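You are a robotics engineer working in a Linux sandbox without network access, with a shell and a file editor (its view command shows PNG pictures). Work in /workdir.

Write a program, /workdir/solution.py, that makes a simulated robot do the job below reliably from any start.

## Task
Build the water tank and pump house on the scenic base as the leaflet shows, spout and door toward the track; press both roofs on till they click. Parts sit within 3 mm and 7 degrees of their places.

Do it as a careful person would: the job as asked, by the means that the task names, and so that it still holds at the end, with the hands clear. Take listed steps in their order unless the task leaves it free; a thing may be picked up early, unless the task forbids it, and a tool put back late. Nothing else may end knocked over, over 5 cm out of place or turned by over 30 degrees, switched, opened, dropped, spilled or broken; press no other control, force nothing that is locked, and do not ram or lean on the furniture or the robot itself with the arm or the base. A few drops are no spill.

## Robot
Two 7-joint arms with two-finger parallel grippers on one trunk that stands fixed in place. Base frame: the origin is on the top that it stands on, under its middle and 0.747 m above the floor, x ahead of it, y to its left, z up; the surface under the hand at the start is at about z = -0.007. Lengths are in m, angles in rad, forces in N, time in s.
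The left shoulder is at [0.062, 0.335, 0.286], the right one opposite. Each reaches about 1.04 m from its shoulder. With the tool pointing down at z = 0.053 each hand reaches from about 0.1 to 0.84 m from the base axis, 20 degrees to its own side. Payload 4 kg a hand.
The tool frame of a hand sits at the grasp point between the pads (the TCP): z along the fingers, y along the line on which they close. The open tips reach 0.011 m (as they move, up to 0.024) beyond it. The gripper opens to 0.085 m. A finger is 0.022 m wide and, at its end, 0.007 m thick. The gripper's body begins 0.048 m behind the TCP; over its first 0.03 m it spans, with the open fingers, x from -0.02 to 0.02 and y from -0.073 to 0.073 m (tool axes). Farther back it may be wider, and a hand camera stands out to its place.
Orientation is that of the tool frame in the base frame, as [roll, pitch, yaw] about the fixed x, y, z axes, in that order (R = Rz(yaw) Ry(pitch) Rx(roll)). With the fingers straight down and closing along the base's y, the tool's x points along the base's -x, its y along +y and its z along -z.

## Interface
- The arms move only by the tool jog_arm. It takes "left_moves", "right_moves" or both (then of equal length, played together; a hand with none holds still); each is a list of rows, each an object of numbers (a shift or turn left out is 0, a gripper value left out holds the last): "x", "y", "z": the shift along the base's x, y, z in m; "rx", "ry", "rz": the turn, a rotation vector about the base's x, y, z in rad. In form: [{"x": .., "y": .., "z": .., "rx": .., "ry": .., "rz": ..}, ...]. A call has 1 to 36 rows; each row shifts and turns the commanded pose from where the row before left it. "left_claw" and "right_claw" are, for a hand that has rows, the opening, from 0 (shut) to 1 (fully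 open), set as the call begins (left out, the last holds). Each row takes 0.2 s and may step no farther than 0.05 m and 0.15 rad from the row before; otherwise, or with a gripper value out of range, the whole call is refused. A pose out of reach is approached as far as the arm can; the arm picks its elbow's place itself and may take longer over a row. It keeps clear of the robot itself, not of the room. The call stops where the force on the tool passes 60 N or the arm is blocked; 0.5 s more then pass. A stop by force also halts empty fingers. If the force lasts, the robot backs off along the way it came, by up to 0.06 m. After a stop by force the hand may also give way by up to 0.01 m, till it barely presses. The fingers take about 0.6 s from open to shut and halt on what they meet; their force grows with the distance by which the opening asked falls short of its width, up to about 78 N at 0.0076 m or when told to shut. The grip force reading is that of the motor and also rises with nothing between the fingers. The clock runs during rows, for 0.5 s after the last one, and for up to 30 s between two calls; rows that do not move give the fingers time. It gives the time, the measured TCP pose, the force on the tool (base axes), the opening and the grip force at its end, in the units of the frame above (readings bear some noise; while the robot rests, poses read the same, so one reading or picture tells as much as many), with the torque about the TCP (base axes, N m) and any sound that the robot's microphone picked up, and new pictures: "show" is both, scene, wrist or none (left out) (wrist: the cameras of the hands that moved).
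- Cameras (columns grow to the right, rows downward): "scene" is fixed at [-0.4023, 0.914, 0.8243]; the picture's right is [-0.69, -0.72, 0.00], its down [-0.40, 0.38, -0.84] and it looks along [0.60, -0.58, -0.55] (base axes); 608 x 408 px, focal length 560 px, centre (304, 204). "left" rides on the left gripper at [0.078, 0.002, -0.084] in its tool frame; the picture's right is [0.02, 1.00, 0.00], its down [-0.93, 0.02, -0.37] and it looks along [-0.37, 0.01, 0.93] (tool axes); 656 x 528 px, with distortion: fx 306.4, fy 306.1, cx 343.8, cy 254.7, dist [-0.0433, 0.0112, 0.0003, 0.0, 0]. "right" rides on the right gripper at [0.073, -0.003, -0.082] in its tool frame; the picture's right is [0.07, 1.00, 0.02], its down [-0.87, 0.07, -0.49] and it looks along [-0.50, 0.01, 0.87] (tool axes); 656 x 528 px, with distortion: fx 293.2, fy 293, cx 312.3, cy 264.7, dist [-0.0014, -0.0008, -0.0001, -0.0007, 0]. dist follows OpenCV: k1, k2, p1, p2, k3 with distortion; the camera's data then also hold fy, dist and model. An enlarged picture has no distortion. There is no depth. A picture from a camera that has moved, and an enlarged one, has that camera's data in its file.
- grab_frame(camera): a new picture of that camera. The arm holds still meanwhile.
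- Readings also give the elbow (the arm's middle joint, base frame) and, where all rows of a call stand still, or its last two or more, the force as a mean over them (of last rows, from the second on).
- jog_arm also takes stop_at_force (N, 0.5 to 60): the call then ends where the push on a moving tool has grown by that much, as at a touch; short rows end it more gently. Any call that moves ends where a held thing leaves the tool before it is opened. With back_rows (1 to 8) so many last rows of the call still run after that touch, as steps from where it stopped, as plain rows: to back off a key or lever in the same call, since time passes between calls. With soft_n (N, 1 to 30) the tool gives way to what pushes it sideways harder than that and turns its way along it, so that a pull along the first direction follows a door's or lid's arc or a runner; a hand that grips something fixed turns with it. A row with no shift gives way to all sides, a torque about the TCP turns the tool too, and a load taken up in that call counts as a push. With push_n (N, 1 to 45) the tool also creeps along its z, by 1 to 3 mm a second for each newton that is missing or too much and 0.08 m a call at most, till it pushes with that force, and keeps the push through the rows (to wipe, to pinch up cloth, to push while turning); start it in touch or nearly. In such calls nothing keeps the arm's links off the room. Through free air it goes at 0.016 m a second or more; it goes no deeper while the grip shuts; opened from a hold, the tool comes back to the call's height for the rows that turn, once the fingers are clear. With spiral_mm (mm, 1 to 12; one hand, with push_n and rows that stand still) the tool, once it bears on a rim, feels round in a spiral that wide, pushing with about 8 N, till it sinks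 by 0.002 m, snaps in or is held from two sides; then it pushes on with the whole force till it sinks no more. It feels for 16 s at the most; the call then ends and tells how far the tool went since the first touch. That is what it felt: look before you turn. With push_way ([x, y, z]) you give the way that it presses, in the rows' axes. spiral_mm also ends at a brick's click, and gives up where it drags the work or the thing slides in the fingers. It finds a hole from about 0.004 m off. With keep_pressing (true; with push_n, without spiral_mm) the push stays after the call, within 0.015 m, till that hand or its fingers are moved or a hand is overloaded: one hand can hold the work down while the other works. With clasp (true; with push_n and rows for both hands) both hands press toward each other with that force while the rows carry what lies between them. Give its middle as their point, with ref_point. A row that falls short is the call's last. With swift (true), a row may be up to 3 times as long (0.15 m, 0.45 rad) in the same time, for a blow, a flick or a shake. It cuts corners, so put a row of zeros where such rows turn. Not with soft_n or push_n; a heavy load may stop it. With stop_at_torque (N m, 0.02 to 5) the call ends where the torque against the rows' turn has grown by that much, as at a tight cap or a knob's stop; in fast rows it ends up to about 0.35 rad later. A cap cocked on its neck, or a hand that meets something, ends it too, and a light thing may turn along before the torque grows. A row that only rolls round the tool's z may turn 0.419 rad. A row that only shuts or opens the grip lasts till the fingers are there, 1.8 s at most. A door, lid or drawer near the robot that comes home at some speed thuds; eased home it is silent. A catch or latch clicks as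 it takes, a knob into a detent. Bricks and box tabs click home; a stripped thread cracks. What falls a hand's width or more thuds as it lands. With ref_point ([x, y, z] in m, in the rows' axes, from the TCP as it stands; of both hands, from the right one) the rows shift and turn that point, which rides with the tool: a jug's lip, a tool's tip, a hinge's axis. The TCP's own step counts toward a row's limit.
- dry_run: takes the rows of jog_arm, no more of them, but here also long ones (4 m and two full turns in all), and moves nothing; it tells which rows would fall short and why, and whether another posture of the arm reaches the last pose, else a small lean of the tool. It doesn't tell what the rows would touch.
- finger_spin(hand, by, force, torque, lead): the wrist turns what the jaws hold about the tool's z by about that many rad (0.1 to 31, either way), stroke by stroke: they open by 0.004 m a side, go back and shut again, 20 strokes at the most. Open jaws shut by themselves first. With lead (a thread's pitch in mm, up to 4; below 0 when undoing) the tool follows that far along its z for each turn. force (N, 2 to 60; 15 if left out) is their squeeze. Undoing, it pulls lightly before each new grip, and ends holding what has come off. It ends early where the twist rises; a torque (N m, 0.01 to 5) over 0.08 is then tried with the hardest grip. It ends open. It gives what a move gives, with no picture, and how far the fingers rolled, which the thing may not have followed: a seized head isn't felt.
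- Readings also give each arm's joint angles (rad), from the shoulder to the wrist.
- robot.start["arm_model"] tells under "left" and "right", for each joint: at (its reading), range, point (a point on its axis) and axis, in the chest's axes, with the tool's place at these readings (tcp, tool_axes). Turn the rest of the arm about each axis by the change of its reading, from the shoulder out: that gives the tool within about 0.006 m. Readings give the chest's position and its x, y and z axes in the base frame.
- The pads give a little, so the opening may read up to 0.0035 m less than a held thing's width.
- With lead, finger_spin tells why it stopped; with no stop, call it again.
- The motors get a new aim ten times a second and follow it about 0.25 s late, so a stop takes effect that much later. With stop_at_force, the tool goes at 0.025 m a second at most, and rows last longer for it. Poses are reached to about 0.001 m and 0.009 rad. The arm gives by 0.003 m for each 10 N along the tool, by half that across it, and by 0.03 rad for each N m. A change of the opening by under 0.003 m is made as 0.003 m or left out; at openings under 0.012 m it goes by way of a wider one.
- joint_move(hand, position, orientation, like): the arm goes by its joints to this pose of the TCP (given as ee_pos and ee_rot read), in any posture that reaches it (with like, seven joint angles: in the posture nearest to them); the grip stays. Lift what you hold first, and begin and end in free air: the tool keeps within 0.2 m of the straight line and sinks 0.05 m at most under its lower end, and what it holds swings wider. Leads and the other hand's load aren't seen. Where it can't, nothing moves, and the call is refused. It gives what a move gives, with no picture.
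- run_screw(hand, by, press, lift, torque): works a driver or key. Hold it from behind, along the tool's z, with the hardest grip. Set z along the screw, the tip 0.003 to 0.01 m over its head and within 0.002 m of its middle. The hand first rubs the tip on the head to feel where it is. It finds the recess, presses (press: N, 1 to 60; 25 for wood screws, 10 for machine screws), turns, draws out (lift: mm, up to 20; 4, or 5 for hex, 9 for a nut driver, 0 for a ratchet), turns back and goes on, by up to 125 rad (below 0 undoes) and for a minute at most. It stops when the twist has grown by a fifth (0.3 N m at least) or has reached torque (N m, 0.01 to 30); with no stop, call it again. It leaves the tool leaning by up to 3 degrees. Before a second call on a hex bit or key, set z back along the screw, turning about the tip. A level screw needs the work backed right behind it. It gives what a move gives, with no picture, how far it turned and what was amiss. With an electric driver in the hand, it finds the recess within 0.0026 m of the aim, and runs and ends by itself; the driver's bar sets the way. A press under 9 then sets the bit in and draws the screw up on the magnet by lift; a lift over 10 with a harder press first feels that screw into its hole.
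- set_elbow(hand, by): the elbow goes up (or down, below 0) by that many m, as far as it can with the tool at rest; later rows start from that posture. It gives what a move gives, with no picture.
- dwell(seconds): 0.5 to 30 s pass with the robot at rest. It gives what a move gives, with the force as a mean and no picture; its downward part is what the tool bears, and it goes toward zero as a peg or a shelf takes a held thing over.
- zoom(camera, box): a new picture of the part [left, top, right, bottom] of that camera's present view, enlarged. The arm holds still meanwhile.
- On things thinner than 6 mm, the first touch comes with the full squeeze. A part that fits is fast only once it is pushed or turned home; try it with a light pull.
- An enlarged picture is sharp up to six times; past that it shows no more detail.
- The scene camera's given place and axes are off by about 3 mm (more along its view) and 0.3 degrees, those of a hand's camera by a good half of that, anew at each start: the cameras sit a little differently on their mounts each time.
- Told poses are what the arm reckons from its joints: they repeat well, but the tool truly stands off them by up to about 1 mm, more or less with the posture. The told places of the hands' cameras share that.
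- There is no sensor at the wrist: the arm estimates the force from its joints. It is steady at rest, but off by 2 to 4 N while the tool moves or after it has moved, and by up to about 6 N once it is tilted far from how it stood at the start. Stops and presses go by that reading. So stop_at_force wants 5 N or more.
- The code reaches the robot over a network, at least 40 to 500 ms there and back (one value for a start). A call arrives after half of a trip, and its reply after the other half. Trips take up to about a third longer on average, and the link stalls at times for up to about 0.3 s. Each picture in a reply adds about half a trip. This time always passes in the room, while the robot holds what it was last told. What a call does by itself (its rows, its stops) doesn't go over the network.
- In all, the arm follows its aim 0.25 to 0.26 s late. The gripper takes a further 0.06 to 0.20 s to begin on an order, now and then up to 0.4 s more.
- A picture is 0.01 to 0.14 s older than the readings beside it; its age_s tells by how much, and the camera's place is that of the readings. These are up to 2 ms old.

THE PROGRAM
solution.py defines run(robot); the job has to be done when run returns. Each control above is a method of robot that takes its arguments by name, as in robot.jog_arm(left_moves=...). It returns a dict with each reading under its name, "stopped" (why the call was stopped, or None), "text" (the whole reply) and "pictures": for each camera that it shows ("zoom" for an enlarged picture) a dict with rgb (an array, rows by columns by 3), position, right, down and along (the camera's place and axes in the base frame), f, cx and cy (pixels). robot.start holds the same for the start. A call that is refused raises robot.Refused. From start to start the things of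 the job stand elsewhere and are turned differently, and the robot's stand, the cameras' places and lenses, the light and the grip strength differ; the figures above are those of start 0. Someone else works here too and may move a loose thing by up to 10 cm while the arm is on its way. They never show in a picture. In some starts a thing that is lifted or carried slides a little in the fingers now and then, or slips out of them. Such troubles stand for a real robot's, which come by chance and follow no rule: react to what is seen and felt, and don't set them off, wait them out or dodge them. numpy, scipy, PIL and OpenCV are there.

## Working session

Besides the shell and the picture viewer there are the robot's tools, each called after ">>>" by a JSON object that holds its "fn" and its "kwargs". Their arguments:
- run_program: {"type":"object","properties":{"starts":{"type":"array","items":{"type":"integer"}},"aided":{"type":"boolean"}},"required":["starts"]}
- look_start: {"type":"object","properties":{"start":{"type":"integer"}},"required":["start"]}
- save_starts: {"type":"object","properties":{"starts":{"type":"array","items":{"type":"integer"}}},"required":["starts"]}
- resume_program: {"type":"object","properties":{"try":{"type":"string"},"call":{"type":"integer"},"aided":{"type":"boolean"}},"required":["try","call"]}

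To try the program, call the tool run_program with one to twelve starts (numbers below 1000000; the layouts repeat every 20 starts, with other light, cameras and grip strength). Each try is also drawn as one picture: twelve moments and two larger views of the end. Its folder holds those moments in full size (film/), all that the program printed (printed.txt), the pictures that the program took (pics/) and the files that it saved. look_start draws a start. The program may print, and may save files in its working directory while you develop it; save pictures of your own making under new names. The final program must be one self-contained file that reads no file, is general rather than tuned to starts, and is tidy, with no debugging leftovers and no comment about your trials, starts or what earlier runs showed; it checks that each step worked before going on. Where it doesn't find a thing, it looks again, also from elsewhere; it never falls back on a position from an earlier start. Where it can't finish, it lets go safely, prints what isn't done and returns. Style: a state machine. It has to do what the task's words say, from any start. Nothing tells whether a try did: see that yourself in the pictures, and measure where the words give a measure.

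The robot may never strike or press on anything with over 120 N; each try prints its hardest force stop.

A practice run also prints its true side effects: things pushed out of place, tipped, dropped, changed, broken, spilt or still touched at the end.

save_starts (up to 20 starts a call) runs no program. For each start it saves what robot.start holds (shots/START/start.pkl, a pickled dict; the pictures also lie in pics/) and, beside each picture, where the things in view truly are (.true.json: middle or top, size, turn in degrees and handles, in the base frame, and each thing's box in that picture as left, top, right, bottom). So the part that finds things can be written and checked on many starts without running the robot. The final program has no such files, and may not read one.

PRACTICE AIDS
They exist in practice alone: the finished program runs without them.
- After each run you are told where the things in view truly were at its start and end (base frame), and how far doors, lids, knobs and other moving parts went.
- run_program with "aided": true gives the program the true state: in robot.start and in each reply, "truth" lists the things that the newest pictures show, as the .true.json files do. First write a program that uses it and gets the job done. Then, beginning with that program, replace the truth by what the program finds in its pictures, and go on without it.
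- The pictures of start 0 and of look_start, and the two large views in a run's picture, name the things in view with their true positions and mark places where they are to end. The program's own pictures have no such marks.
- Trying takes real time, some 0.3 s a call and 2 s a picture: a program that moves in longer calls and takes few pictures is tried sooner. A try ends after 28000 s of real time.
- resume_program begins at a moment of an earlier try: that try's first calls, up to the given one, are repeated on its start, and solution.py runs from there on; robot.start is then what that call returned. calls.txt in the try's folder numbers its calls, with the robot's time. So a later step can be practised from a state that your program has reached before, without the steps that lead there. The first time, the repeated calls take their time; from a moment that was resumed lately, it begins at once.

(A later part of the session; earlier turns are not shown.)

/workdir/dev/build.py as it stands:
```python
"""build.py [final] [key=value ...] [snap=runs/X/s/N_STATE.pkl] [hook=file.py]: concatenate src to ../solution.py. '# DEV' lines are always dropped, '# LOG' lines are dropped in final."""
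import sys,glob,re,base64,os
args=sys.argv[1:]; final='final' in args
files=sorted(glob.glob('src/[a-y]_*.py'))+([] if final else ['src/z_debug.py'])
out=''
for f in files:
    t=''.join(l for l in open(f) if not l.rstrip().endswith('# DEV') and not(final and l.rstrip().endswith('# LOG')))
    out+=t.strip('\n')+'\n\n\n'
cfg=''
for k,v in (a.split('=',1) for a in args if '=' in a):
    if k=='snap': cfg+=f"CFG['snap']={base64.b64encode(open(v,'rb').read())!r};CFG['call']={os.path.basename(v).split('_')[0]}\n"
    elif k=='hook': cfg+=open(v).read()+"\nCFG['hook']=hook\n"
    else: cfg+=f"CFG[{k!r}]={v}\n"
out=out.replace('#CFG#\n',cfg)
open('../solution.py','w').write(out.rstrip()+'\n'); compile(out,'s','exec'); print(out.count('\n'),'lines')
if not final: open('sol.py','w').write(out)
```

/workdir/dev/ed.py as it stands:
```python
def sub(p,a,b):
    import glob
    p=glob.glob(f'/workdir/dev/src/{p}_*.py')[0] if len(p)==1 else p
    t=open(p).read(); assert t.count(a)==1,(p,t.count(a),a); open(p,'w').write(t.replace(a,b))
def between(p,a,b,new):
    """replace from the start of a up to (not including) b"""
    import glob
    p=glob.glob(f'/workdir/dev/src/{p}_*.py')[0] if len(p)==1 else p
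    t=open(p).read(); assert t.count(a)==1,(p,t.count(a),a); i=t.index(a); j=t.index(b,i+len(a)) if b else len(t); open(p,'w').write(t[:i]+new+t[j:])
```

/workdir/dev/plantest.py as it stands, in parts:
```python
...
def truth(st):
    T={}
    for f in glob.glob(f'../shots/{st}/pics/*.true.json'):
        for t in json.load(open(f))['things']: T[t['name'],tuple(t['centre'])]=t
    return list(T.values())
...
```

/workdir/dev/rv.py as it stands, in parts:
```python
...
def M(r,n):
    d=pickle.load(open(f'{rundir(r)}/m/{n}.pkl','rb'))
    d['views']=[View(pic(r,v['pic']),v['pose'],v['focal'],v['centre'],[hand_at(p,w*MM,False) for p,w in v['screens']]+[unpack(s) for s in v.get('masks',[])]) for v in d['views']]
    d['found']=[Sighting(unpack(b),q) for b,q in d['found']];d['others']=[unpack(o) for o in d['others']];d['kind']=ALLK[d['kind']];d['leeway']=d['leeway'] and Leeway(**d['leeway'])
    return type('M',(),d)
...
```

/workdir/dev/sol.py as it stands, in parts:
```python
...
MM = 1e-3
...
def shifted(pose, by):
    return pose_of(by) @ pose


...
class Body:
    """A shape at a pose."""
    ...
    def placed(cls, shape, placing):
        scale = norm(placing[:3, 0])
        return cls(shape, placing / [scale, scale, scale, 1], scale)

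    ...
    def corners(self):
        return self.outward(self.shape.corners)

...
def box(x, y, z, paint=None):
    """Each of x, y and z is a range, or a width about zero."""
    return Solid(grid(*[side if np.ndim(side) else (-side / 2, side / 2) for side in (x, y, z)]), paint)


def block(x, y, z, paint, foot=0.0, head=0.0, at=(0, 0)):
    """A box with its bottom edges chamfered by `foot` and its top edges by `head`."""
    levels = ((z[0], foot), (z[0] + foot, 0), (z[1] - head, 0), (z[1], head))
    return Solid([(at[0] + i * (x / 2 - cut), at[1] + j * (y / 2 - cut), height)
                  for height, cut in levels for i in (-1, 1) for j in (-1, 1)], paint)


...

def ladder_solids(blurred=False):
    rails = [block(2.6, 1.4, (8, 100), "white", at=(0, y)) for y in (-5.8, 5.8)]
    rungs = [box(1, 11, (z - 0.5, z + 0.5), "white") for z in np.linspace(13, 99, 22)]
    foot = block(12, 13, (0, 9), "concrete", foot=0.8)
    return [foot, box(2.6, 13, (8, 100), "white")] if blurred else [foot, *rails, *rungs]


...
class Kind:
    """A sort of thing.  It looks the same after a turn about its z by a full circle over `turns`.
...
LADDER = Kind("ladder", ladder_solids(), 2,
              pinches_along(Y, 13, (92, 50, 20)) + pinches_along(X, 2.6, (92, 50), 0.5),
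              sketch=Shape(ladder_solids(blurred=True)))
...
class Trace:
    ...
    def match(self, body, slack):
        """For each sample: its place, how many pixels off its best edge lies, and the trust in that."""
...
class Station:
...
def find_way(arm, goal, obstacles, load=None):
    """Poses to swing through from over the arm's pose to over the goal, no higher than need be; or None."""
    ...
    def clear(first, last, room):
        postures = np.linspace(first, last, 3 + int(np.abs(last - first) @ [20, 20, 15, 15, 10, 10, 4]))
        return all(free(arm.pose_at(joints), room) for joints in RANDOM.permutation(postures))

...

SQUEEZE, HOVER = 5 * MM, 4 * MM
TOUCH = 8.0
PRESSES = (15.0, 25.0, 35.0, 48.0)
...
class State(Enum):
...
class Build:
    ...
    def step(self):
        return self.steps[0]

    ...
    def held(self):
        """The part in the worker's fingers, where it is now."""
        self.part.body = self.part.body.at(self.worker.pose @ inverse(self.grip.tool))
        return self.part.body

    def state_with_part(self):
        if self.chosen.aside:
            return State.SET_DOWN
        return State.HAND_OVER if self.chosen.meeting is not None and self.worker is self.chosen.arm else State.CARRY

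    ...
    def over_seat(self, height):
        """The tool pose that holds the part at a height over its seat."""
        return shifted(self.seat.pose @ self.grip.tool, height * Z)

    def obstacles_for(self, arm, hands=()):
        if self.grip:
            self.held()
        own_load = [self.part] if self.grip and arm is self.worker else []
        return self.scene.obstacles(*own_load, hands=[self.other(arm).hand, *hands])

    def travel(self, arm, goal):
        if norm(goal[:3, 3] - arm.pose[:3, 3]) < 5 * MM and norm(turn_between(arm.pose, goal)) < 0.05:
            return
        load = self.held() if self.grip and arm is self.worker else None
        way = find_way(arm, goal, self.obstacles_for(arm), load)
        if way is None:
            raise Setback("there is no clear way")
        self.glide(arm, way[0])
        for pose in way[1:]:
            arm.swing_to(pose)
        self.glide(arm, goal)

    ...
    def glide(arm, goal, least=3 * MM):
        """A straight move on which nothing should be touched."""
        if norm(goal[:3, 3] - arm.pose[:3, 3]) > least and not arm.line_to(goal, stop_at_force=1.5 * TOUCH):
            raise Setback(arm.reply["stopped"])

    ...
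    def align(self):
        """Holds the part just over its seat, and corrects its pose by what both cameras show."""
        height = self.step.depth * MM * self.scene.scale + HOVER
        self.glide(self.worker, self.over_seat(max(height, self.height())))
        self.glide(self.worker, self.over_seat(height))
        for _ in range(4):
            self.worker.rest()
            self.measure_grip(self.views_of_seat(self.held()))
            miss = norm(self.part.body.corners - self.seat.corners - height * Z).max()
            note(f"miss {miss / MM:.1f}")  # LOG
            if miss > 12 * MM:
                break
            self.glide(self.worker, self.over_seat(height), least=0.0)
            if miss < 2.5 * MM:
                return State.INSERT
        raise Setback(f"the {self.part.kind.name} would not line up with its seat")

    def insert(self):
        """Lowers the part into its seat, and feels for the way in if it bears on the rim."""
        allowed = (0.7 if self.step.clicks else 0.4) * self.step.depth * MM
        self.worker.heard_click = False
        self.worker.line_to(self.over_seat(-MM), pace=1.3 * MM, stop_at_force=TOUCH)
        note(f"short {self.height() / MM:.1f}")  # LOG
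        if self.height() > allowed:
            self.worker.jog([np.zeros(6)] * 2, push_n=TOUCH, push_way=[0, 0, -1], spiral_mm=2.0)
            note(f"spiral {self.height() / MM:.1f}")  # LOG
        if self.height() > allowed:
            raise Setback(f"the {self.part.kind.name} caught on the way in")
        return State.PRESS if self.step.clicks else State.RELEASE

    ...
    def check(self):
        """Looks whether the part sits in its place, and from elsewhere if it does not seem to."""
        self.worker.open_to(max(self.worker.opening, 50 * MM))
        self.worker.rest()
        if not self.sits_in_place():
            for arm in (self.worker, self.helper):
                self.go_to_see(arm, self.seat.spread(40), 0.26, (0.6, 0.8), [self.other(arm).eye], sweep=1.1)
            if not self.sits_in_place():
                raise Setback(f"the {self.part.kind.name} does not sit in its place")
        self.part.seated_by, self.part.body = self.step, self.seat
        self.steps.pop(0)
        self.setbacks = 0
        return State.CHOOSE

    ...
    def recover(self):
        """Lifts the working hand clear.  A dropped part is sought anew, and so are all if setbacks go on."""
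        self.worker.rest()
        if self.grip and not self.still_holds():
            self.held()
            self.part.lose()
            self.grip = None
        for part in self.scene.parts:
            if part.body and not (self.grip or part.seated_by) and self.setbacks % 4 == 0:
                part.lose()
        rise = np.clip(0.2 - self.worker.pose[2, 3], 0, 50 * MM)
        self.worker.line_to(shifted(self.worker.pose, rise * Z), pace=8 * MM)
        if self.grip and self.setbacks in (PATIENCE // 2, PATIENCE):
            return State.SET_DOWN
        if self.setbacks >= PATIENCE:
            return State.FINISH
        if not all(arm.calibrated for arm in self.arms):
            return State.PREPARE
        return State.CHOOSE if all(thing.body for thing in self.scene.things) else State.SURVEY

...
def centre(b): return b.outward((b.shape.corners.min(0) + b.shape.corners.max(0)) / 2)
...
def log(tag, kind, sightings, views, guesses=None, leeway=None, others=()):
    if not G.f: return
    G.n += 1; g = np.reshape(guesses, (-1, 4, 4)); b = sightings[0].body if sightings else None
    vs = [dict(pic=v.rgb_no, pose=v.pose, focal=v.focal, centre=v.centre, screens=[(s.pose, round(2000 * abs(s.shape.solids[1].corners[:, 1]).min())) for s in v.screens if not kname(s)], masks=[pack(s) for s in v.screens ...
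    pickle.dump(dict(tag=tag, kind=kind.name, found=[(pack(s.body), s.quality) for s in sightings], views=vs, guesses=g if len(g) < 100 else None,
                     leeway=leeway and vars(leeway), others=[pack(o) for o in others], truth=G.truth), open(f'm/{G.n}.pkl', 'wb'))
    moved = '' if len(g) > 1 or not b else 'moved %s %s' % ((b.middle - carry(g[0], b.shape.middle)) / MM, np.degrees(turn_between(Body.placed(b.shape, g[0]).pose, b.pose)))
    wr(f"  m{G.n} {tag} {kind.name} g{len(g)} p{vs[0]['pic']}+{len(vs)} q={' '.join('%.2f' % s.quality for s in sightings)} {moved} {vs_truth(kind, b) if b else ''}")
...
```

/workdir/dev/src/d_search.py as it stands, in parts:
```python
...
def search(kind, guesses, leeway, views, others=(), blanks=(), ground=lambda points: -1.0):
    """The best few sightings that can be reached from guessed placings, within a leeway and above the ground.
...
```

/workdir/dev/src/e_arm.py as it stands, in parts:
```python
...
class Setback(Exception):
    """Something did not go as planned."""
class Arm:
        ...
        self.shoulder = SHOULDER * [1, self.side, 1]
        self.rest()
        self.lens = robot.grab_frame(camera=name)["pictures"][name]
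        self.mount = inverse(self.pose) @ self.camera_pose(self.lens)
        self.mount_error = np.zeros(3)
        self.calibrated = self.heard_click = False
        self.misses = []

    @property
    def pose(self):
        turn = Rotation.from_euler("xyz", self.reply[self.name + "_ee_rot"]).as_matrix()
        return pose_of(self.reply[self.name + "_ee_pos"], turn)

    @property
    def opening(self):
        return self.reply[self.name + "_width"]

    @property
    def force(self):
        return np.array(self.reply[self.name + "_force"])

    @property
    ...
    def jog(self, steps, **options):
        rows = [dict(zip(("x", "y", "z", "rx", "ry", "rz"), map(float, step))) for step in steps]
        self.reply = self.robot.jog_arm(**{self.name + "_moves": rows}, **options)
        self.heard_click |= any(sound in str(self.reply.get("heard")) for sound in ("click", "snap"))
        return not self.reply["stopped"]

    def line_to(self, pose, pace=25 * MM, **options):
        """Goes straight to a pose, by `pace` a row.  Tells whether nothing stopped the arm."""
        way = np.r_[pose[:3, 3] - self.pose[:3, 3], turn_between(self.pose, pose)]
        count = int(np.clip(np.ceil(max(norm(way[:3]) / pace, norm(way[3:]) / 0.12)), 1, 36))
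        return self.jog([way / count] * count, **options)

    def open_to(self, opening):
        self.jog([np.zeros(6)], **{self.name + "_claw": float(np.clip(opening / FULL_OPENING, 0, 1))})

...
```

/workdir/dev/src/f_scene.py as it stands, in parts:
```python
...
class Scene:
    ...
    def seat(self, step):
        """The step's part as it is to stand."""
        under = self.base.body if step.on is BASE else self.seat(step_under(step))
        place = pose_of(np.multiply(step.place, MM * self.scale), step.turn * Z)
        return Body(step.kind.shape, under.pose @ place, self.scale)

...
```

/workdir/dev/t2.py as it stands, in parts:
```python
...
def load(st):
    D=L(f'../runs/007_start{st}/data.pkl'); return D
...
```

```bash
cd /workdir/dev; cat src/z_debug.py | cut -c1-220; cat rv.py | cut -c1-200
```

```text
from src.h_build import *  # DEV
import pickle, os, time, base64, traceback
np.set_printoptions(precision=1, suppress=True, linewidth=200)
CFG = {}
#CFG#
ALLK = {k.name: k for k in [BASE, LEAFLET, *BOARDS] + [s.kind for s in SITES + STEPS]}
TN = {'water tank parts board': 'tank parts board', 'pump house parts board': 'house parts board', 'water stop leaflet': 'leaflet', 'round green roof': 'round roof',
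      'grey gabled roof': 'gabled roof', 'red pipe casing': 'pipe casing', 'white model ladder': 'ladder', 'brick chimney': 'chimney'}
class G: calls = 0; truth = {}; pics = {}; npic = 0; n = 0; f = None; t0 = time.time(); line = ''; t = 0
def wr(s):
    if G.f: G.f.write(s + '\n'); G.f.flush()
def note(s): wr('  # ' + s); G.line += ' | ' + s
def kname(b): return next((n for n, k in ALLK.items() if k.shape is b.shape), None)
def pack(b): return b and (kname(b), b.pose, b.scale)
def unpack(p): return p and Body(ALLK[p[0]].shape, p[1], p[2])
def centre(b): return b.outward((b.shape.corners.min(0) + b.shape.corners.max(0)) / 2)
def vs_truth(kind, b):
    ts = G.truth.get(kind.name)
    if not ts: return ''
    t = min(ts, key=lambda t: norm(t['centre'] - centre(b))); p = 360 / kind.turns
    y = np.degrees(np.arctan2(b.pose[1, 0], b.pose[0, 0])) - t['yaw']
    return 'err %s yaw %.1f tilt %.0f/%d' % ((centre(b) - t['centre']) / MM, (y + p / 2) % p - p / 2, np.degrees(np.arccos(min(1, b.pose[2, 2]))), t['tilt'])
def log(tag, kind, sightings, views, guesses=None, leeway=None, others=()):
    if not G.f: return
    G.n += 1; g = np.reshape(guesses, (-1, 4, 4)); b = sightings[0].body if sightings else None
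    vs = [dict(pic=v.rgb_no, pose=v.pose, focal=v.focal, centre=v.centre, screens=[(s.pose, round(2000 * abs(s.shape.solids[1].corners[:, 1]).min())) for s in v.screens if not kname(s)], masks=[pack(s) for s in v.screens
    pickle.dump(dict(tag=tag, kind=kind.name, found=[(pack(s.body), s.quality) for s in sightings], views=vs, guesses=g if len(g) < 100 else None,
                     leeway=leeway and vars(leeway), others=[pack(o) for o in others], truth=G.truth), open(f'm/{G.n}.pkl', 'wb'))
    moved = '' if len(g) > 1 or not b else 'moved %s %s' % ((b.middle - carry(g[0], b.shape.middle)) / MM, np.degrees(turn_between(Body.placed(b.shape, g[0]).pose, b.pose)))
    wr(f"  m{G.n} {tag} {kind.name} g{len(g)} p{vs[0]['pic']}+{len(vs)} q={' '.join('%.2f' % s.quality for s in sightings)} {moved} {vs_truth(kind, b) if b else ''}")
def numbered(v): v.rgb_no = G.pics[v.rgb[::50, ::50].tobytes()]; return v
def log_state(b, state):
    wr(f'{state.name} call {G.calls} t={G.t:.0f} real={time.time() - G.t0:.0f} {b.steps[0].kind.name if b.steps else ""}')
    S = b.scene
    snap = dict(state=state.name, steps=len(b.steps), worker=b.arms.index(b.worker), part=b.part and S.things.index(b.part), grip=b.grip and vars(b.grip),
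                chosen=b.chosen and (b.arms.index(b.chosen.arm), vars(b.chosen.grip), b.chosen.cost, b.chosen.meeting, b.chosen.aside), scale=S.scale, table=S.table, walls=S.walls, resting=pack(b.resting),
                things=[(pack(t.body), t.last_seen, t.seated_by and STEPS.index(t.seated_by) + 1) for t in S.things], kinds=[t.kind.name for t in S.things],
                arms=[(a.mount_error, a.mount, {k: v for k, v in a.reply.items() if k not in ('pictures', 'truth')}) for a in b.arms])
    if G.f: pickle.dump(snap, open(f's/{G.calls}_{state.name}.pkl', 'wb'))
    if state is State.CHOOSE and len(STEPS) - len(b.steps) >= CFG.get('stop', 99): raise KeyboardInterrupt
    if time.time() - G.t0 > CFG.get('limit', 3000) or (state is State.RECOVER and b.setbacks >= CFG.get('setbacks', 99)): raise KeyboardInterrupt
    if 'hook' in CFG: CFG['hook'](b, state)
def restore(b, z):
    S = b.scene; S.scale, S.table = z['scale'], z['table']; b.steps = b.steps[len(STEPS) - z['steps']:]; b.worker = b.arms[z['worker']]; S.walls = z.get('walls', ((X, .64), (-Y, .56)))
    for t, (p, l, s) in zip(S.things, z['things']): t.body, t.last_seen, t.seated_by = unpack(p), l, s and STEPS[s - 1]
    for t, k in zip(S.things, z.get('kinds', [])): t.kind = ALLK[k]
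    b.part = None if z['part'] is None else S.things[z['part']]; b.grip = z['grip'] and Grip(**z['grip'])
    c = z['chosen']; b.chosen = c and Plan(b.arms[c[0]], Grip(**c[1]), *c[2:]); b.resting = unpack(z.get('resting'))
    for a, e in zip(b.arms, z['arms']): a.mount_error = e[0]
    return State[z['state']]
def log_plan(b):
    p = b.chosen; g = p.grip; s = b.scene.scale; tip = carry(g.tool, fingertip(g.width) * Z) / MM / s
    note('%s c%.1f w%.0f+%.0f z%.0f o%.0f t%.0f%s' % (p.arm.name[0], p.cost, g.width / MM / s, (g.opening - g.width) / MM, tip[2], norm(tip[:2]), np.degrees(np.arccos(np.clip(-g.tool[2, 2], -1, 1))), ' ASIDE' * p.aside i
def log_check(b, sighting, shift, turn):
    note(f'check q{sighting.quality:.2f} {shift / MM} {np.degrees(norm(turn)):.1f}')
    if CFG.get('verbose'): print(b.part.kind.name + G.line)
    wr('SUM ' + b.part.kind.name + G.line); G.line = ''
class Spy:
    def __init__(s, r): s.r = r; s.Refused = r.Refused; s.start = r.start
    def __getattr__(s, name):
        def call(**k):
            try: r = getattr(s.r, name)(**k)
            except s.Refused as e: wr(f'    REFUSED {name} {e}'); G.calls += 1; raise
            G.calls += 1; new = {}
            for t in r.get('truth') or []: new.setdefault(TN.get(t['name'], t['name']), []).append(t)
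            G.truth = {**G.truth, **new}
            if name == 'zoom':
                G.npic += 1; rgb = r['pictures']['zoom']['rgb']; G.pics[rgb[::50, ::50].tobytes()] = G.npic
            elif name in ('jog_arm', 'joint_move'):
                h = k.get('hand') or ('left' if 'left_moves' in k else 'right'); G.t = r['t']
                d = np.array([[row[a] for a in 'xyz'] for row in k.get(h + '_moves', [dict(x=0, y=0, z=0)])]).sum(0) / MM
                extra = {a: v for a, v in r.items() if not a.startswith(('left', 'right', 'chest')) and a not in ('t', 'text', 'pictures', 'truth', 'stopped')}
                opts = ' '.join(f'{a}={v:.2f}' for a, v in k.items() if isinstance(v, float))
                wr(f"    {G.calls} {name[:3]} {h[0]} {d if d.any() else ''} {opts} -> {np.array(r[h + '_ee_pos']) / MM} F{np.array(r[h + '_force'])} w{r[h + '_width'] / MM:.1f} g{r[h + '_grasp_force']:.0f} {' '.join(l fo
                if r['stopped'] or 'push_n' in k or extra: open('texts.txt', 'a').write(f"--- {G.calls}\n{r['text']}\n")
            return r
        return call
def run(robot):
    G.f = open('log.txt', 'w'); os.makedirs('m', exist_ok=True); os.makedirs('s', exist_ok=True); G.calls = CFG.get('call', 0); G.t0 = time.time()
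    b = Build(Spy(robot))
    try: b.run(restore(b, pickle.loads(base64.b64decode(CFG['snap']))) if 'snap' in CFG else State.PREPARE)
    except KeyboardInterrupt: print('debug stop', G.line)
    import resource; print('real %.0f s, cpu %.0f s, %d pictures, %d MB' % (time.time() - G.t0, time.process_time(), G.npic, resource.getrusage(0).ru_maxrss / 1024))
"""Helpers to revisit measurements of a run.  rv.py RUN m1 m2 ... draws them (mN:k for view k; pN for a raw picture)."""
import sys,pickle,glob,time,functools
import sol; from sol import *
np.set_printoptions(precision=2,suppress=True,linewidth=200)
def rundir(r): return r if '/' in str(r) else sorted(glob.glob(f'/workdir/runs/*{r}*' if '_' not in str(r) else f'/workdir/runs/*{r}'))[-1]
@functools.cache
def pics(r): return sorted(glob.glob(rundir(r)+'/pics/*zoom.png'),key=lambda f:int(f.split('/')[-1].split('_')[0]))
def pic(r,n): return cv2.imread(pics(r)[n-1])[...,::-1].copy()
def M(r,n):
    d=pickle.load(open(f'{rundir(r)}/m/{n}.pkl','rb'))
    d['views']=[View(pic(r,v['pic']),v['pose'],v['focal'],v['centre'],[hand_at(p,w*MM,False) for p,w in v['screens']]+[unpack(s) for s in v.get('masks',[])]) for v in d['views']]
    d['found']=[Sighting(unpack(b),q) for b,q in d['found']];d['others']=[unpack(o) for o in d['others']];d['kind']=ALLK[d['kind']];d['leeway']=d['leeway'] and Leeway(**d['leeway'])
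    return type('M',(),d)
def paint(v,bodies=(),others=(),gam=.7):
    im=(255*(v.rgb[...,::-1]/255.)**gam).astype('u1').copy()
    for b in bodies:
        i,rim=outline(b,v.eye); w=b.outward(b.shape.edge_point[i]); s=v.sees(w,(b,*others))
        for p in v.project(w[s]): cv2.circle(im,tuple(int(round(a*16)) for a in p),12,(255,0,255),-1,cv2.LINE_AA,4)
    return im[::-1,::-1].copy()
def sheet(ims,n=3,k=.7):
    ims=[cv2.resize(i,(int(656*k),int(528*k)),interpolation=cv2.INTER_AREA) for i in ims];n=min(n,len(ims));ims+=[0*ims[0]]*(-len(ims)%n)
    cv2.imwrite('/tmp/o.png',np.vstack([np.hstack(ims[i:i+n]) for i in range(0,len(ims),n)]))
if __name__=='__main__':
    r=sys.argv[1];ims=[];k=.7;n=3
    for a in sys.argv[2:]:
        if a[0]=='k': k=float(a[1:])
        elif a[0]=='n': n=int(a[1:])
        elif a[0]=='r': r=a[1:]
        elif a[0]=='p': ims.append(paint(View(pic(r,int(a[1:])),None,0,0)))
        else:
            m=M(r,a[1:].split(':')[0]);vs=[m.views[int(j)] for j in a.split(':')[1:]] or m.views
            ims+=[paint(v,[s.body for s in m.found[:1]],m.others) for v in vs]
    sheet(ims,n,k)
def truthbody(m,kind,scale,k=0):
    t=m.truth[kind.name][k];P=spin(Z,np.radians(t['yaw']));P[:3,3]=t['centre']-P[:3,:3]@(kind.shape.corners.min(0)+kind.shape.corners.max(0))/2*scale
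    return Body(kind.shape,P,scale)
def scene_of(m):
    S=Scene()
    for o in m.others:
        t=next(t for t in S.things if t.kind.shape is o.shape and not t.body); S.put(t,o)
    return S
def bare(m): return [replace(v,screens=[s for s in v.screens if not kname(s)]) for v in m.views]
def crops(r,ns,half=110):
    ims=[]
    for n in ns:
        m=M(r,n);b=m.found[0].body;done=[]
        for v in sorted(m.views,key=lambda v:norm(v.project(b.middle)-(328,264))):
            if any(norm(v.eye-e)<.01 for e in done): continue
            done.append(v.eye);im=paint(replace(v,rgb=(v.rgb*(.45+.55*v.uncovered[...,None])).astype('u1')),[b])[::-1,::-1];p=v.project(b.middle)
            im=cv2.warpAffine(im.copy(),np.array([[1,0,half-p[0]],[0,1,half*.8-p[1]]]),(2*half,int(1.6*half)))[::-1,::-1].copy();cv2.putText(im,f'{n} {m.found[0].quality:.2f}',(2,12),0,.4,(255,255,0))
    return ims
def around(m,b,half=110,both=True):
    ims=[];done=[]
    for v in sorted(m.views,key=lambda v:norm(v.project(b.middle)-(328,264))):
        if any(norm(v.eye-e)<.01 for e in done): continue
        done.append(v.eye);p=v.project(b.middle)
        for im in [paint(v)]*both+[paint(replace(v,rgb=(v.rgb*(.45+.55*v.uncovered[...,None])).astype('u1')),[b])]:
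            ims.append(cv2.warpAffine(im[::-1,::-1].copy(),np.array([[1,0,half-p[0]],[0,1,half*.8-p[1]]]),(2*half,int(1.6*half)))[::-1,::-1].copy())
    return ims
```

```bash
cd /workdir/dev; ./py rv.py 020_start900105 n2 k0.9 m122 m125; grep -A14 "^--- 352" ../runs/020_start900105/texts.txt | cut -c1-200 | head -5
```

```text
--- 352
t: 708.3
left_ee_pos: [0.3264, 0.038, 0.1197]
left_ee_rot: [-3.138, 0.001, -1.679]
left_force: [-1.3, -3.6, 7.8]
```

View /tmp/o.png

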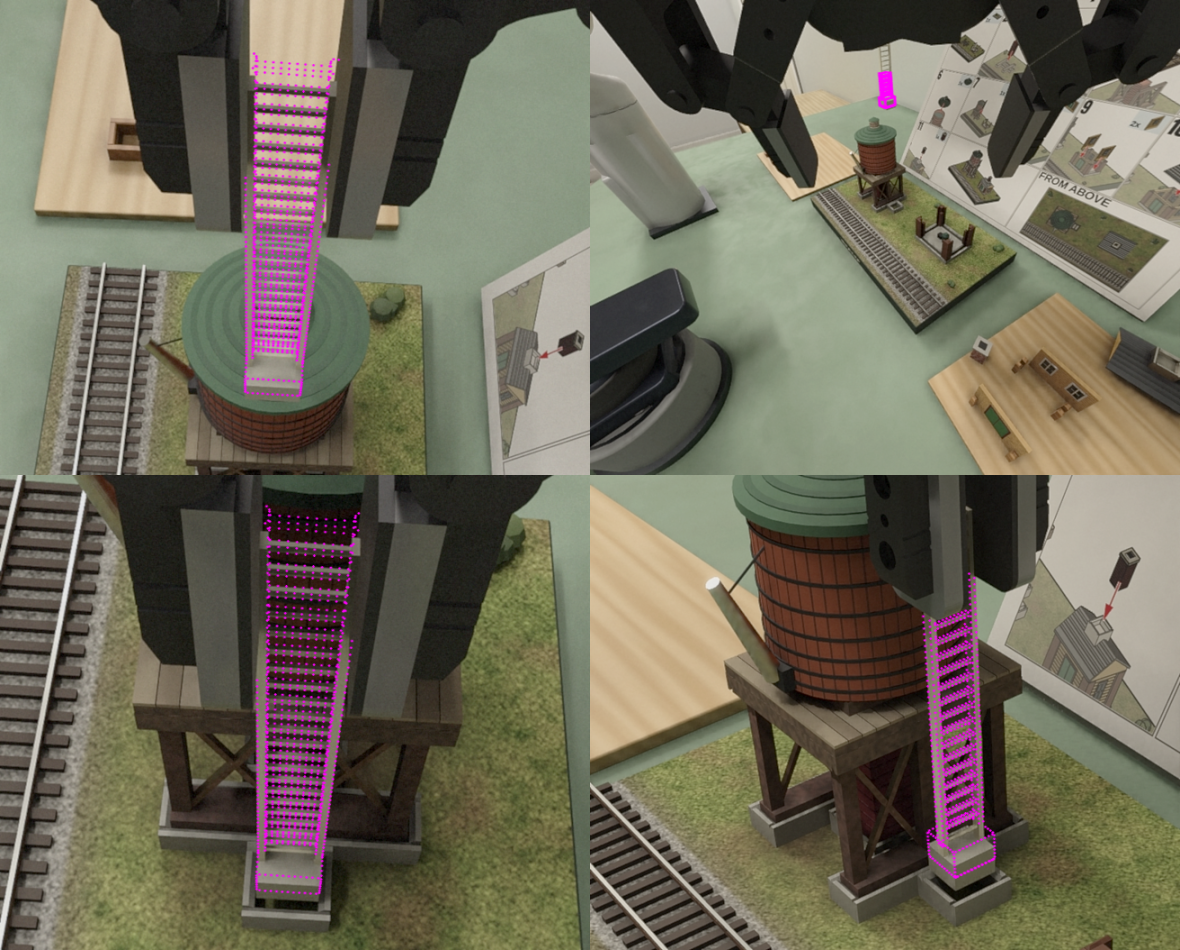

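```bash
cd /workdir/dev; cat > lad.py <<'E'
from rv import *
import re,collections
rails=[block(2.6,1.4,(8,100),"white",at=(0,y)) for y in (-5.8,5.8)]
foot=block(12,13,(0,9),"concrete",foot=0.8)
zs=np.linspace(13,99,22)
def K(idx): return Kind('ladder',[foot,*rails,*[box(1,11,(z-.5,z+.5),'white') for z in zs[idx]]],2,sketch=LADDER.sketch)
V={'all':LADDER,'none':K([]),'ends':K([0,1,20,21])}
k,n=map(int,sys.argv[1:3]);out=[]
for r in sorted(glob.glob('/workdir/runs/01[67]*')+glob.glob('/workdir/runs/020*'))[k::n]:
    st=''
    for l in open(r+'/log.txt'):
        if l[0].isupper(): st=l.split()[0]
        x=re.match(r'  m(\d+) sight ladder g(\d+)',l)
        if not x or int(x[2])>99 or st=='SURVEY': continue
        m=M(r,x[1]);b=m.found[0].body
        if 'ladder' not in m.truth: continue
        t=np.array(m.truth['ladder'][0]['centre'])
        for dz in ((-3,3) if st=='ALIGN' else (0,)):
            g=m.guesses.copy()
            if dz: g[:,2,3]+=dz*MM+t[2]-centre(Body.placed(b.shape,g[0]))[2]
            for name,kind in V.items():
                s=search(kind,g,m.leeway,m.views,m.others)[0]
                out.append((st,name,r[14:],x[1],s.quality,*((centre(s.body)-t)/MM)))
pickle.dump(out,open(f'/tmp/lad{k}.pkl','wb'))
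E
cat > lads.py <<'E'
import pickle,numpy as np,collections
np.set_printoptions(precision=2,suppress=True,linewidth=200)
o=sum((pickle.load(open(f'/tmp/lad{k}.pkl','rb')) for k in (0,1)),[]);D=collections.defaultdict(list)
for e in o: D[e[:2]].append(e[4:])
for k,v in sorted(D.items()):
    v=np.array(v);print(k,len(v),'q',np.percentile(v[:,0],[0,10,50]),'z',np.percentile(v[:,3],[0,5,50,95,100]),'n>2.5',(abs(v[:,3])>2.5).sum(),'xy',np.percentile(np.hypot(v[:,1],v[:,2]),[50,90,100]))
E
time (./py lad.py 0 2 & ./py lad.py 1 2; wait); ./py lads.py
```

```text
('ALIGN', 'all') 54 q [0.68 0.72 0.75] z [-2.2  -1.59  0.09  0.87  1.58] n>2.5 0 xy [0.6  1.17 1.28]
('ALIGN', 'ends') 54 q [0.69 0.72 0.76] z [-1.82 -1.32 -0.    1.21  7.37] n>2.5 1 xy [0.61 1.17 1.27]
('ALIGN', 'none') 54 q [0.69 0.72 0.76] z [-2.13 -1.51 -0.16  0.89  1.56] n>2.5 0 xy [0.6  1.11 1.22]
('CARRY', 'all') 21 q [0.52 0.55 0.62] z [-1.39 -1.35 -0.19  1.78  1.81] n>2.5 0 xy [0.8  1.15 1.32]
('CARRY', 'ends') 21 q [0.56 0.59 0.62] z [-1.27 -1.08 -0.21  1.88  2.08] n>2.5 0 xy [0.77 1.06 2.01]
('CARRY', 'none') 21 q [0.57 0.6  0.63] z [-2.13 -1.58 -0.15  1.99  2.52] n>2.5 1 xy [0.73 0.95 1.26]
('CHECK', 'all') 20 q [0.65 0.67 0.72] z [-1.59 -0.57  0.27  0.95  1.15] n>2.5 0 xy [0.81 1.17 1.55]
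('CHECK', 'ends') 20 q [0.66 0.7  0.74] z [-1.45 -0.66  0.27  1.09  1.11] n>2.5 0 xy [0.77 1.16 1.46]
('CHECK', 'none') 20 q [0.66 0.7  0.73] z [-1.43 -0.76  0.14  1.    1.11] n>2.5 0 xy [0.76 1.16 1.4 ]
('INSPECT', 'all') 106 q [0.4  0.5  0.63] z [-5.77 -1.82 -0.14  1.27  2.96] n>2.5 4 xy [1.04 2.62 5.72]
('INSPECT', 'ends') 106 q [0.54 0.57 0.64] z [-5.78 -1.91 -0.08  1.2   2.16] n>2.5 3 xy [0.9 2.  6.6]
('INSPECT', 'none') 106 q [0.52 0.56 0.64] z [-5.76 -2.27 -0.21  1.16  1.94] n>2.5 4 xy [0.86 1.82 3.53]
('TAKE', 'all') 21 q [0.53 0.6  0.64] z [-0.84 -0.72  0.03  1.55  3.51] n>2.5 1 xy [0.59 1.58 2.3 ]
('TAKE', 'ends') 21 q [0.61 0.65 0.68] z [-1.32 -0.86  0.01  1.72  2.9 ] n>2.5 1 xy [0.64 1.27 1.56]
('TAKE', 'none') 21 q [0.65 0.68 0.71] z [-1.26 -1.22 -0.05  1.35  3.17] n>2.5 1 xy [0.71 1.24 1.55]
real	4m0.794s
user	7m28.669s
sys	0m2.466s
```

```bash
cd /workdir/dev; grep -n "rungs\|rise" src/b_kit.py src/h_build.py; grep -H "sight ladder.*tilt [0-9]*/[6-9][0-9]" ../runs/0*/log.txt | cut -c9-190 | head -20
```

```text
src/b_kit.py:112:    rungs = [box(1, 11, (z - 0.5, z + 0.5), "white") for z in np.linspace(13, 99, 22)]
src/b_kit.py:114:    return [foot, box(2.6, 13, (8, 100), "white")] if blurred else [foot, *rails, *rungs]
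src/h_build.py:445:        rise = np.clip(0.2 - self.worker.pose[2, 3], 0, 50 * MM)
src/h_build.py:446:        self.worker.line_to(shifted(self.worker.pose, rise * Z), pace=8 * MM)
```

```bash
cd /workdir/dev; cat > /tmp/e.py <<'E'
from ed import *
sub('b','''def ladder_solids(blurred=False):
''','''def ladder_solids(blurred=False):
    """The rungs are left out: they would fit as well with the ladder a rung too high or too low."""
''')
sub('b','''    rungs = [box(1, 11, (z - 0.5, z + 0.5), "white") for z in np.linspace(13, 99, 22)]
''','')
sub('b','[foot, *rails, *rungs]','[foot, *rails]')
sub('h','SQUEEZE, HOVER = 5 * MM, 4 * MM\n','SQUEEZE, HOVER, SAFE_HEIGHT = 5 * MM, 4 * MM, 0.18\n')
sub('h','''    @property
    def helper(self):''','''    @property
    def hover(self):
        return self.step.depth * MM * self.scene.scale + HOVER

    @property
    def helper(self):''')
sub('h','''    def state_with_part(self):''','''    def load_of(self, arm):
        return self.held() if self.grip and arm is self.worker else None

    def state_with_part(self):''')
sub('h','''        load = self.held() if self.grip and arm is self.worker else None
        way = find_way(arm, goal, self.obstacles_for(arm), load)
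''','''        way = find_way(arm, goal, self.obstacles_for(arm), self.load_of(arm))
''')
sub('h','''        height = self.step.depth * MM * self.scene.scale + HOVER
        self.glide(self.worker, self.over_seat(max(height, self.height())))
        self.glide(self.worker, self.over_seat(height))
''','''        self.glide(self.worker, self.over_seat(max(self.hover, self.height())))
        self.glide(self.worker, self.over_seat(self.hover))
''')
sub('h','self.seat.corners - height * Z','self.seat.corners - self.hover * Z')
sub('h','self.over_seat(height), least=0.0','self.over_seat(self.hover), least=0.0')
sub('h','''        if self.height() > allowed:
            raise Setback(f"the {self.part.kind.name} caught''','''        if self.height() > allowed:
            for height in (self.hover, self.hover + HOVER):
                self.worker.line_to(self.over_seat(height), pace=2.5 * MM)
            raise Setback(f"the {self.part.kind.name} caught''')
sub('h','''        rise = np.clip(0.2 - self.worker.pose[2, 3], 0, 50 * MM)
        self.worker.line_to(shifted(self.worker.pose, rise * Z), pace=8 * MM)
''','''        for arm in (self.worker, self.helper):
            rise = SAFE_HEIGHT - (self.load_of(arm) or arm.hand).corners[:, 2].min()
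            if rise > 3 * MM:
                arm.line_to(shifted(arm.pose, rise * Z), pace=8 * MM)
''')
sub('h','Lifts the working hand clear.','Lifts the hands clear.')
E
./py /tmp/e.py; python build.py limit=6000
ls *.py /tmp/hook* 2>/dev/null | tr '\n' ' '; ls ../runs/020_start900105/s | sort -n | awk -F_ '$1>325 && $1<356' | tr '\n' ' '
python - <<'E'
import glob,re,collections
C=collections.Counter()
for f in glob.glob('/workdir/runs/0[12]*/log.txt'):
    k=''
    for l in open(f):
        if l[0].isupper() and l[:3]!='SUM': k=l.split()[0]+' '+l.split(' ',5)[-1].strip()
        if 'held thing left' in l: C[k]+=1
print(sorted(C.items()))
E
```

```text
2251 lines
/tmp/hook.py bench.py bench2.py bs.py build.py cal_base.py cal_parts.py common.py dv.py ed.py lad.py lads.py mock.py mock0.py mont.py odd.py ortho.py params.py plantest.py poses.py prep.py rv.py snapload.py sol.py t1.py t2.py t3.py t4.py t5.py t6.py t7.py t8.py t9.py x1.py xlib.py 328_PLAN.pkl 328_TAKE.pkl 337_CARRY.pkl 344_ALIGN.pkl 350_INSERT.pkl 352_RECOVER.pkl 354_CARRY.pkl 354_CHOOSE.pkl 355_RECOVER.pkl [('ALIGN pipe casing', 1), ('CARRY door wall', 4), ('CARRY end wall', 2), ('CARRY gabled roof', 2), ('CARRY pipe casing', 4), ('CARRY round roof', 1), ('CARRY tank platform', 3), ('CARRY timber frame', 2), ('CARRY two-window wall', 2), ('HAND_OVER pipe casing', 1), ('HAND_OVER two-window wall', 1), ('SET_DOWN end wall', 1), ('TAKE end wall', 5), ('TAKE gabled roof', 1), ('TAKE two-window wall', 3)]
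```

```bash
cd /workdir/dev; cat /tmp/hook.py; grep -n "^CARRY\|^ALIGN" ../runs/020_start900105/log.txt | cut -c1-70 | head -16; sed -n '337,339p' ../runs/020_start900105/calls.txt | cut -c1-150
```

```text
def hook(b,state):
    if state is not State.PREPARE: print([(round(np.degrees(np.arctan2(d[1],d[0]))),round(x,3)) for d,x in b.scene.walls],[a.mount_error/MM for a in b.arms]); raise KeyboardInterrupt
85:CARRY call 101 t=224 real=708 pipe casing
92:ALIGN call 109 t=238 real=732 pipe casing
133:CARRY call 139 t=289 real=790 timber frame
139:ALIGN call 146 t=300 real=809 timber frame
183:CARRY call 180 t=357 real=867 timber frame
191:ALIGN call 189 t=384 real=906 timber frame
232:CARRY call 221 t=448 real=962 tank platform
238:ALIGN call 228 t=466 real=988 tank platform
279:CARRY call 258 t=524 real=1042 water tank
285:ALIGN call 265 t=533 real=1059 water tank
329:CARRY call 299 t=586 real=1111 round roof
335:ALIGN call 306 t=596 real=1127 round roof
375:CARRY call 337 t=653 real=1181 ladder
381:ALIGN call 344 t=673 real=1207 ladder
397:CARRY call 354 t=712 real=1260 ladder
402:CARRY call 357 t=728 real=1276 ladder
337 653.3 s jog_arm
338 657.6 s jog_arm
339 659.9 s joint_move
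```

```bash
cd /workdir/dev; cat > /tmp/hook.py <<'E'
TODO=[State.CARRY,State.ALIGN]
def hook(b,state):
    if TODO and state is TODO[0]:
        TODO.pop(0);a=b.worker;w=a.opening
        a.jog([np.r_[0.015,-0.01,0,0.05,0.08,0]]*2);a.open_to(w+8*MM);a.open_to(w-6*MM);print('dropped',state.name)
E
python build.py limit=6000 verbose=1 stop=7 snap=../runs/020_start900105/s/337_CARRY.pkl hook=/tmp/hook.py; grep -n "a.mount_error = e\[0\]" src/z_debug.py; sed -i 's/a.mount_error = e\[0\]$/a.mount_error = e[0]; a.calibrated = True/' src/z_debug.py; python build.py limit=6000 verbose=1 stop=7 snap=../runs/020_start900105/s/337_CARRY.pkl hook=/tmp/hook.py
```

```text
2261 lines
49:    for a, e in zip(b.arms, z['arms']): a.mount_error = e[0]
2261 lines
```

>>> {"fn": "resume_program", "kwargs": {"try": "020_start900105", "call": 337, "aided": true}}

```text
start 900105: the program ran to its end; ended at 1783 s after 355 calls; force stops 0; side effects: tower ladder was dropped, not set down; picture: runs/021_start900105/film.png
truly, at the start (base frame, m): scenic base middle [0.31, 0.02, 0.019], turned -96.0 degrees; red pipe casing middle [0.245, 0.298, 0.023], turned -73.0 degrees; timber frame middle [0.292, 0.397, 0.023], turned 97.0 degrees; timber frame middle [0.28, 0.364, 0.023], turned 85.0 degrees; tank platform middle [0.403, 0.402, 0.003], turned -150.0 degrees; water tank middle [0.345, 0.336, 0.021], turned -84.0 degrees; white model ladder middle [0.271, 0.246, 0.048], turned -95.0 degrees; door wall middle [0.207, -0.208, 0.015], turned 78.0 degrees; two-window wall middle [0.269, -0.226, 0.015], turned 83.0 degrees; end wall middle [0.216, -0.293, 0.015], turned 168.0 degrees; end wall middle [0.206, -0.341, 0.015], turned 48.0 degrees; brick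 chimney middle [0.244, -0.169, 0.008], turned 13.0 degrees; round green roof middle [0.367, 0.252, 0.012], turned 170.0 degrees; grey gabled roof middle [0.342, -0.276, 0.01], turned 95.0 degrees; water stop leaflet middle [0.512, -0.061, 0.123], turned -96.0 degrees; water tank parts board middle [0.323, 0.322, -0.002], turned -95.0 degrees
truly, at the end (base frame, m): scenic base middle [0.31, 0.02, 0.019], turned -96.0 degrees; red pipe casing middle [0.331, 0.081, 0.037], turned -6.0 degrees; timber frame middle [0.328, 0.059, 0.037], turned -96.0 degrees; timber frame middle [0.333, 0.103, 0.037], turned -96.0 degrees; tank platform middle [0.331, 0.081, 0.065], turned 85.0 degrees; water tank middle [0.322, 0.081, 0.091], turned -94.0 degrees; white model ladder middle [0.409, 0.021, -0.006], turned -91.0 degrees; door wall middle [0.207, -0.208, 0.015], turned 78.0 degrees; two-window wall middle [0.269, -0.226, 0.015], turned 83.0 degrees; end wall middle [0.216, -0.293, 0.015], turned 168.0 degrees; end wall middle [0.206, -0.341, 0.015], turned 48.0 degrees; brick chimney middle [0.244, -0.169, 0.008], turned 13.0 degrees; round green roof middle [0.331, 0.081, 0.125], turned 138.0 degrees; grey gabled roof middle [0.342, -0.276, 0.01], turned 95.0 degrees; water tank parts board middle [0.324, 0.321, -0.002], turned -95.0 degrees; pump house parts board middle [0.259, -0.269, 0.002], turned -102.0 degrees
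dropped CARRY
carry: the ladder is not in the fingers as expected
dropped ALIGN
align: the ladder is not in the fingers as expected
plan: there is no room to grip the ladder
plan: there is no room to grip the ladder
plan: there is no room to grip the ladder
plan: there is no room to grip the ladder
plan: there is no room to grip the ladder
plan: there is no room to grip the ladder
plan: there is no room to grip the ladder
Not done: ladder, door wall, two-window wall, end wall, end wall, gabled roof, chimney
real 1371 s, cpu 604 s, 159 pictures, 327 MB
```

```bash
cd /workdir/dev; grep "sight ladder\|#\|^[A-Z]" ../runs/021_start900105/log.txt | cut -c1-150 | head -48; ls ../runs/021_start900105/film | tail -3
```

```text
CARRY call 341 t=0 real=5 ladder
  m2 sight ladder g1 p1+2 q=0.22 0.22 0.17 0.14 moved [2.  3.2 7.7] [-2.8  0.8  0.1] err [ -47.4 -154.7  219.7] yaw -1.1 tilt 3/88
RECOVER call 351 t=670 real=20 ladder
SURVEY call 352 t=670 real=21 ladder
  m3 sight ladder g1 p3+12 q=0.02 0.02 moved [0. 0. 0.] [0. 0. 0.] err [-107.1   43.1   48.6] yaw -0.1 tilt 0/88
  m4 sight ladder g30000 p3+12 q=0.40 0.39 0.39  err [-31.  -14.8  43.1] yaw -55.8 tilt 14/88
  m5 sight ladder g42 p3+12 q=0.53 0.47 0.43  err [-28.8 -13.6  42.5] yaw -55.1 tilt 17/88
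  m6 sight ladder g30000 p3+12 q=0.39 0.34 -0.12  err [-30.8 -14.7  42.6] yaw -53.9 tilt 14/88
  m7 sight ladder g42 p3+12 q=0.54 0.54 0.50  err [-28.8 -13.6  42.4] yaw -55.0 tilt 17/88
  m8 sight ladder g30000 p3+12 q=0.32 0.28 0.20  err [ -94.  -158.2   61.3] yaw 70.1 tilt 2/88
  m9 sight ladder g30000 p3+12 q=0.25 0.21 0.18  err [-109.3 -266.    15.5] yaw 89.4 tilt 92/88
  m10 sight ladder g4 p3+12 q=0.31 0.31 0.30  err [ -42.3 -159.7   68.2] yaw -15.4 tilt 11/88
  m11 sight ladder g1 p15+12 q=0.12 0.11 0.11 0.11 moved [ 0.6 -0.4 -1.2] [ 0.9 -0.4 -0.1] err [-106.5   42.7   47.4] yaw -0.2 tilt 1/88
  m12 sight ladder g30000 p15+12 q=0.52 0.51 0.35  err [-31.2 -19.   40.8] yaw -54.7 tilt 1/88
  m13 sight ladder g42 p15+12 q=0.32 0.31 0.31  err [-29.9 -18.3  40.9] yaw -53.7 tilt 2/88
  m14 sight ladder g30000 p15+12 q=0.69 0.69 0.69  err [-0.1 -0.4 -0.9] yaw -83.2 tilt 88/88
  m15 sight ladder g42 p15+12 q=0.70 0.70 0.70  err [-0.1 -0.3 -0.8] yaw 81.5 tilt 88/88
CHOOSE call 390 t=758 real=121 ladder
INSPECT call 390 t=758 real=121 ladder
  m16 sight ladder g36 p27+2 q=0.77 0.77 0.76  err [ 0.2 -0.2 -0.9] yaw -2.2 tilt 89/88
PLAN call 397 t=783 real=137 ladder
  # l c15.9 w13+12 z92 o3 t90 ASIDE
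TAKE call 397 t=783 real=158 ladder
  m18 sight ladder g1 p30+1 q=0.81 0.81 0.81 0.81 moved [-1.  -0.2  0.4] [ 0.3 -0.3 -0.1] err [-0.8 -0.4 -0.5] yaw -8.0 tilt 88/88
SET_DOWN call 406 t=823 real=181 ladder
CHOOSE call 410 t=833 real=189 ladder
INSPECT call 410 t=833 real=189 ladder
  m19 sight ladder g36 p31+2 q=0.76 0.76 0.76  err [-0.4 -0.4 -0.6] yaw -10.6 tilt 93/93
PLAN call 418 t=842 real=198 ladder
  # l c7.2 w13+12 z20 o5 t90 HANDOVER
TAKE call 418 t=842 real=206 ladder
  m21 sight ladder g1 p34+1 q=0.81 0.81 0.81 0.81 moved [0.2 0.4 0.9] [-0.2  0.   0. ] err [-0.2 -0.   0.3] yaw -10.4 tilt 93/93
HAND_OVER call 427 t=870 real=224 ladder
  m22 sight ladder g1 p35+2 q=0.75 0.75 0.75 0.75 moved [-0.1 -0.6 -0.9] [ 0.2  0.7 -0.8] err [-0.3 -0.5 -0.2] yaw -0.6 tilt 45/45
  m23 sight ladder g1 p37+1 q=0.61 0.61 0.61 0.61 moved [-0.2 -0.1  0.5] [-0.2  0.1  0.1] err [-0.5 -0.5  0.3] yaw -0.5 tilt 45/45
CARRY call 449 t=937 real=298 ladder
  m25 sight ladder g1 p38+2 q=0.63 0.63 0.63 0.63 moved [-0.2  1.4 -0.7] [-0.1  0.1 -0.5] err [ 0.3  0.7 -0.8] yaw -0.8 tilt 0/0
ALIGN call 457 t=958 real=327 ladder
  m28 sight ladder g1 p40+2 q=0.26 0.24 0.22 0.19 moved [1.  4.6 1.4] [-1.2  0.5  0.8] err [-82.6  26.3  79.5] yaw -4.5 tilt 1/93
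RECOVER call 465 t=974 real=342 ladder
SURVEY call 467 t=980 real=346 ladder
  m29 sight ladder g1 p42+12 q=0.02 0.02 0.02 moved [0. 0. 0.] [0. 0. 0.] err [-137.9  224.    53. ] yaw -4.0 tilt 0/93
  m30 sight ladder g30000 p42+12 q=0.58 0.52 0.46  err [ 5.2 26.8 44.5] yaw -1.7 tilt 9/93
  m31 sight ladder g42 p42+12 q=0.37 0.36 0.35  err [ 3.7 21.7 40.2] yaw 22.7 tilt 94/93
  m32 sight ladder g30000 p42+12 q=0.58 0.57 0.55  err [0.2 5.6 0.6] yaw -53.9 tilt 88/93
  m33 sight ladder g42 p42+12 q=0.49 0.49 0.48  err [ 0.2  2.4 -0.2] yaw -52.7 tilt 86/93
  m34 sight ladder g30000 p42+12 q=0.29 0.29 0.28  err [-117.3  131.5   68. ] yaw -5.0 tilt 10/93
  m35 sight ladder g30000 p42+12 q=0.42 0.37 0.35  err [-178.3  -31.3   21.9] yaw 86.9 tilt 92/93
09_1338s.png
10_1584s.png
11_1783s.png
```

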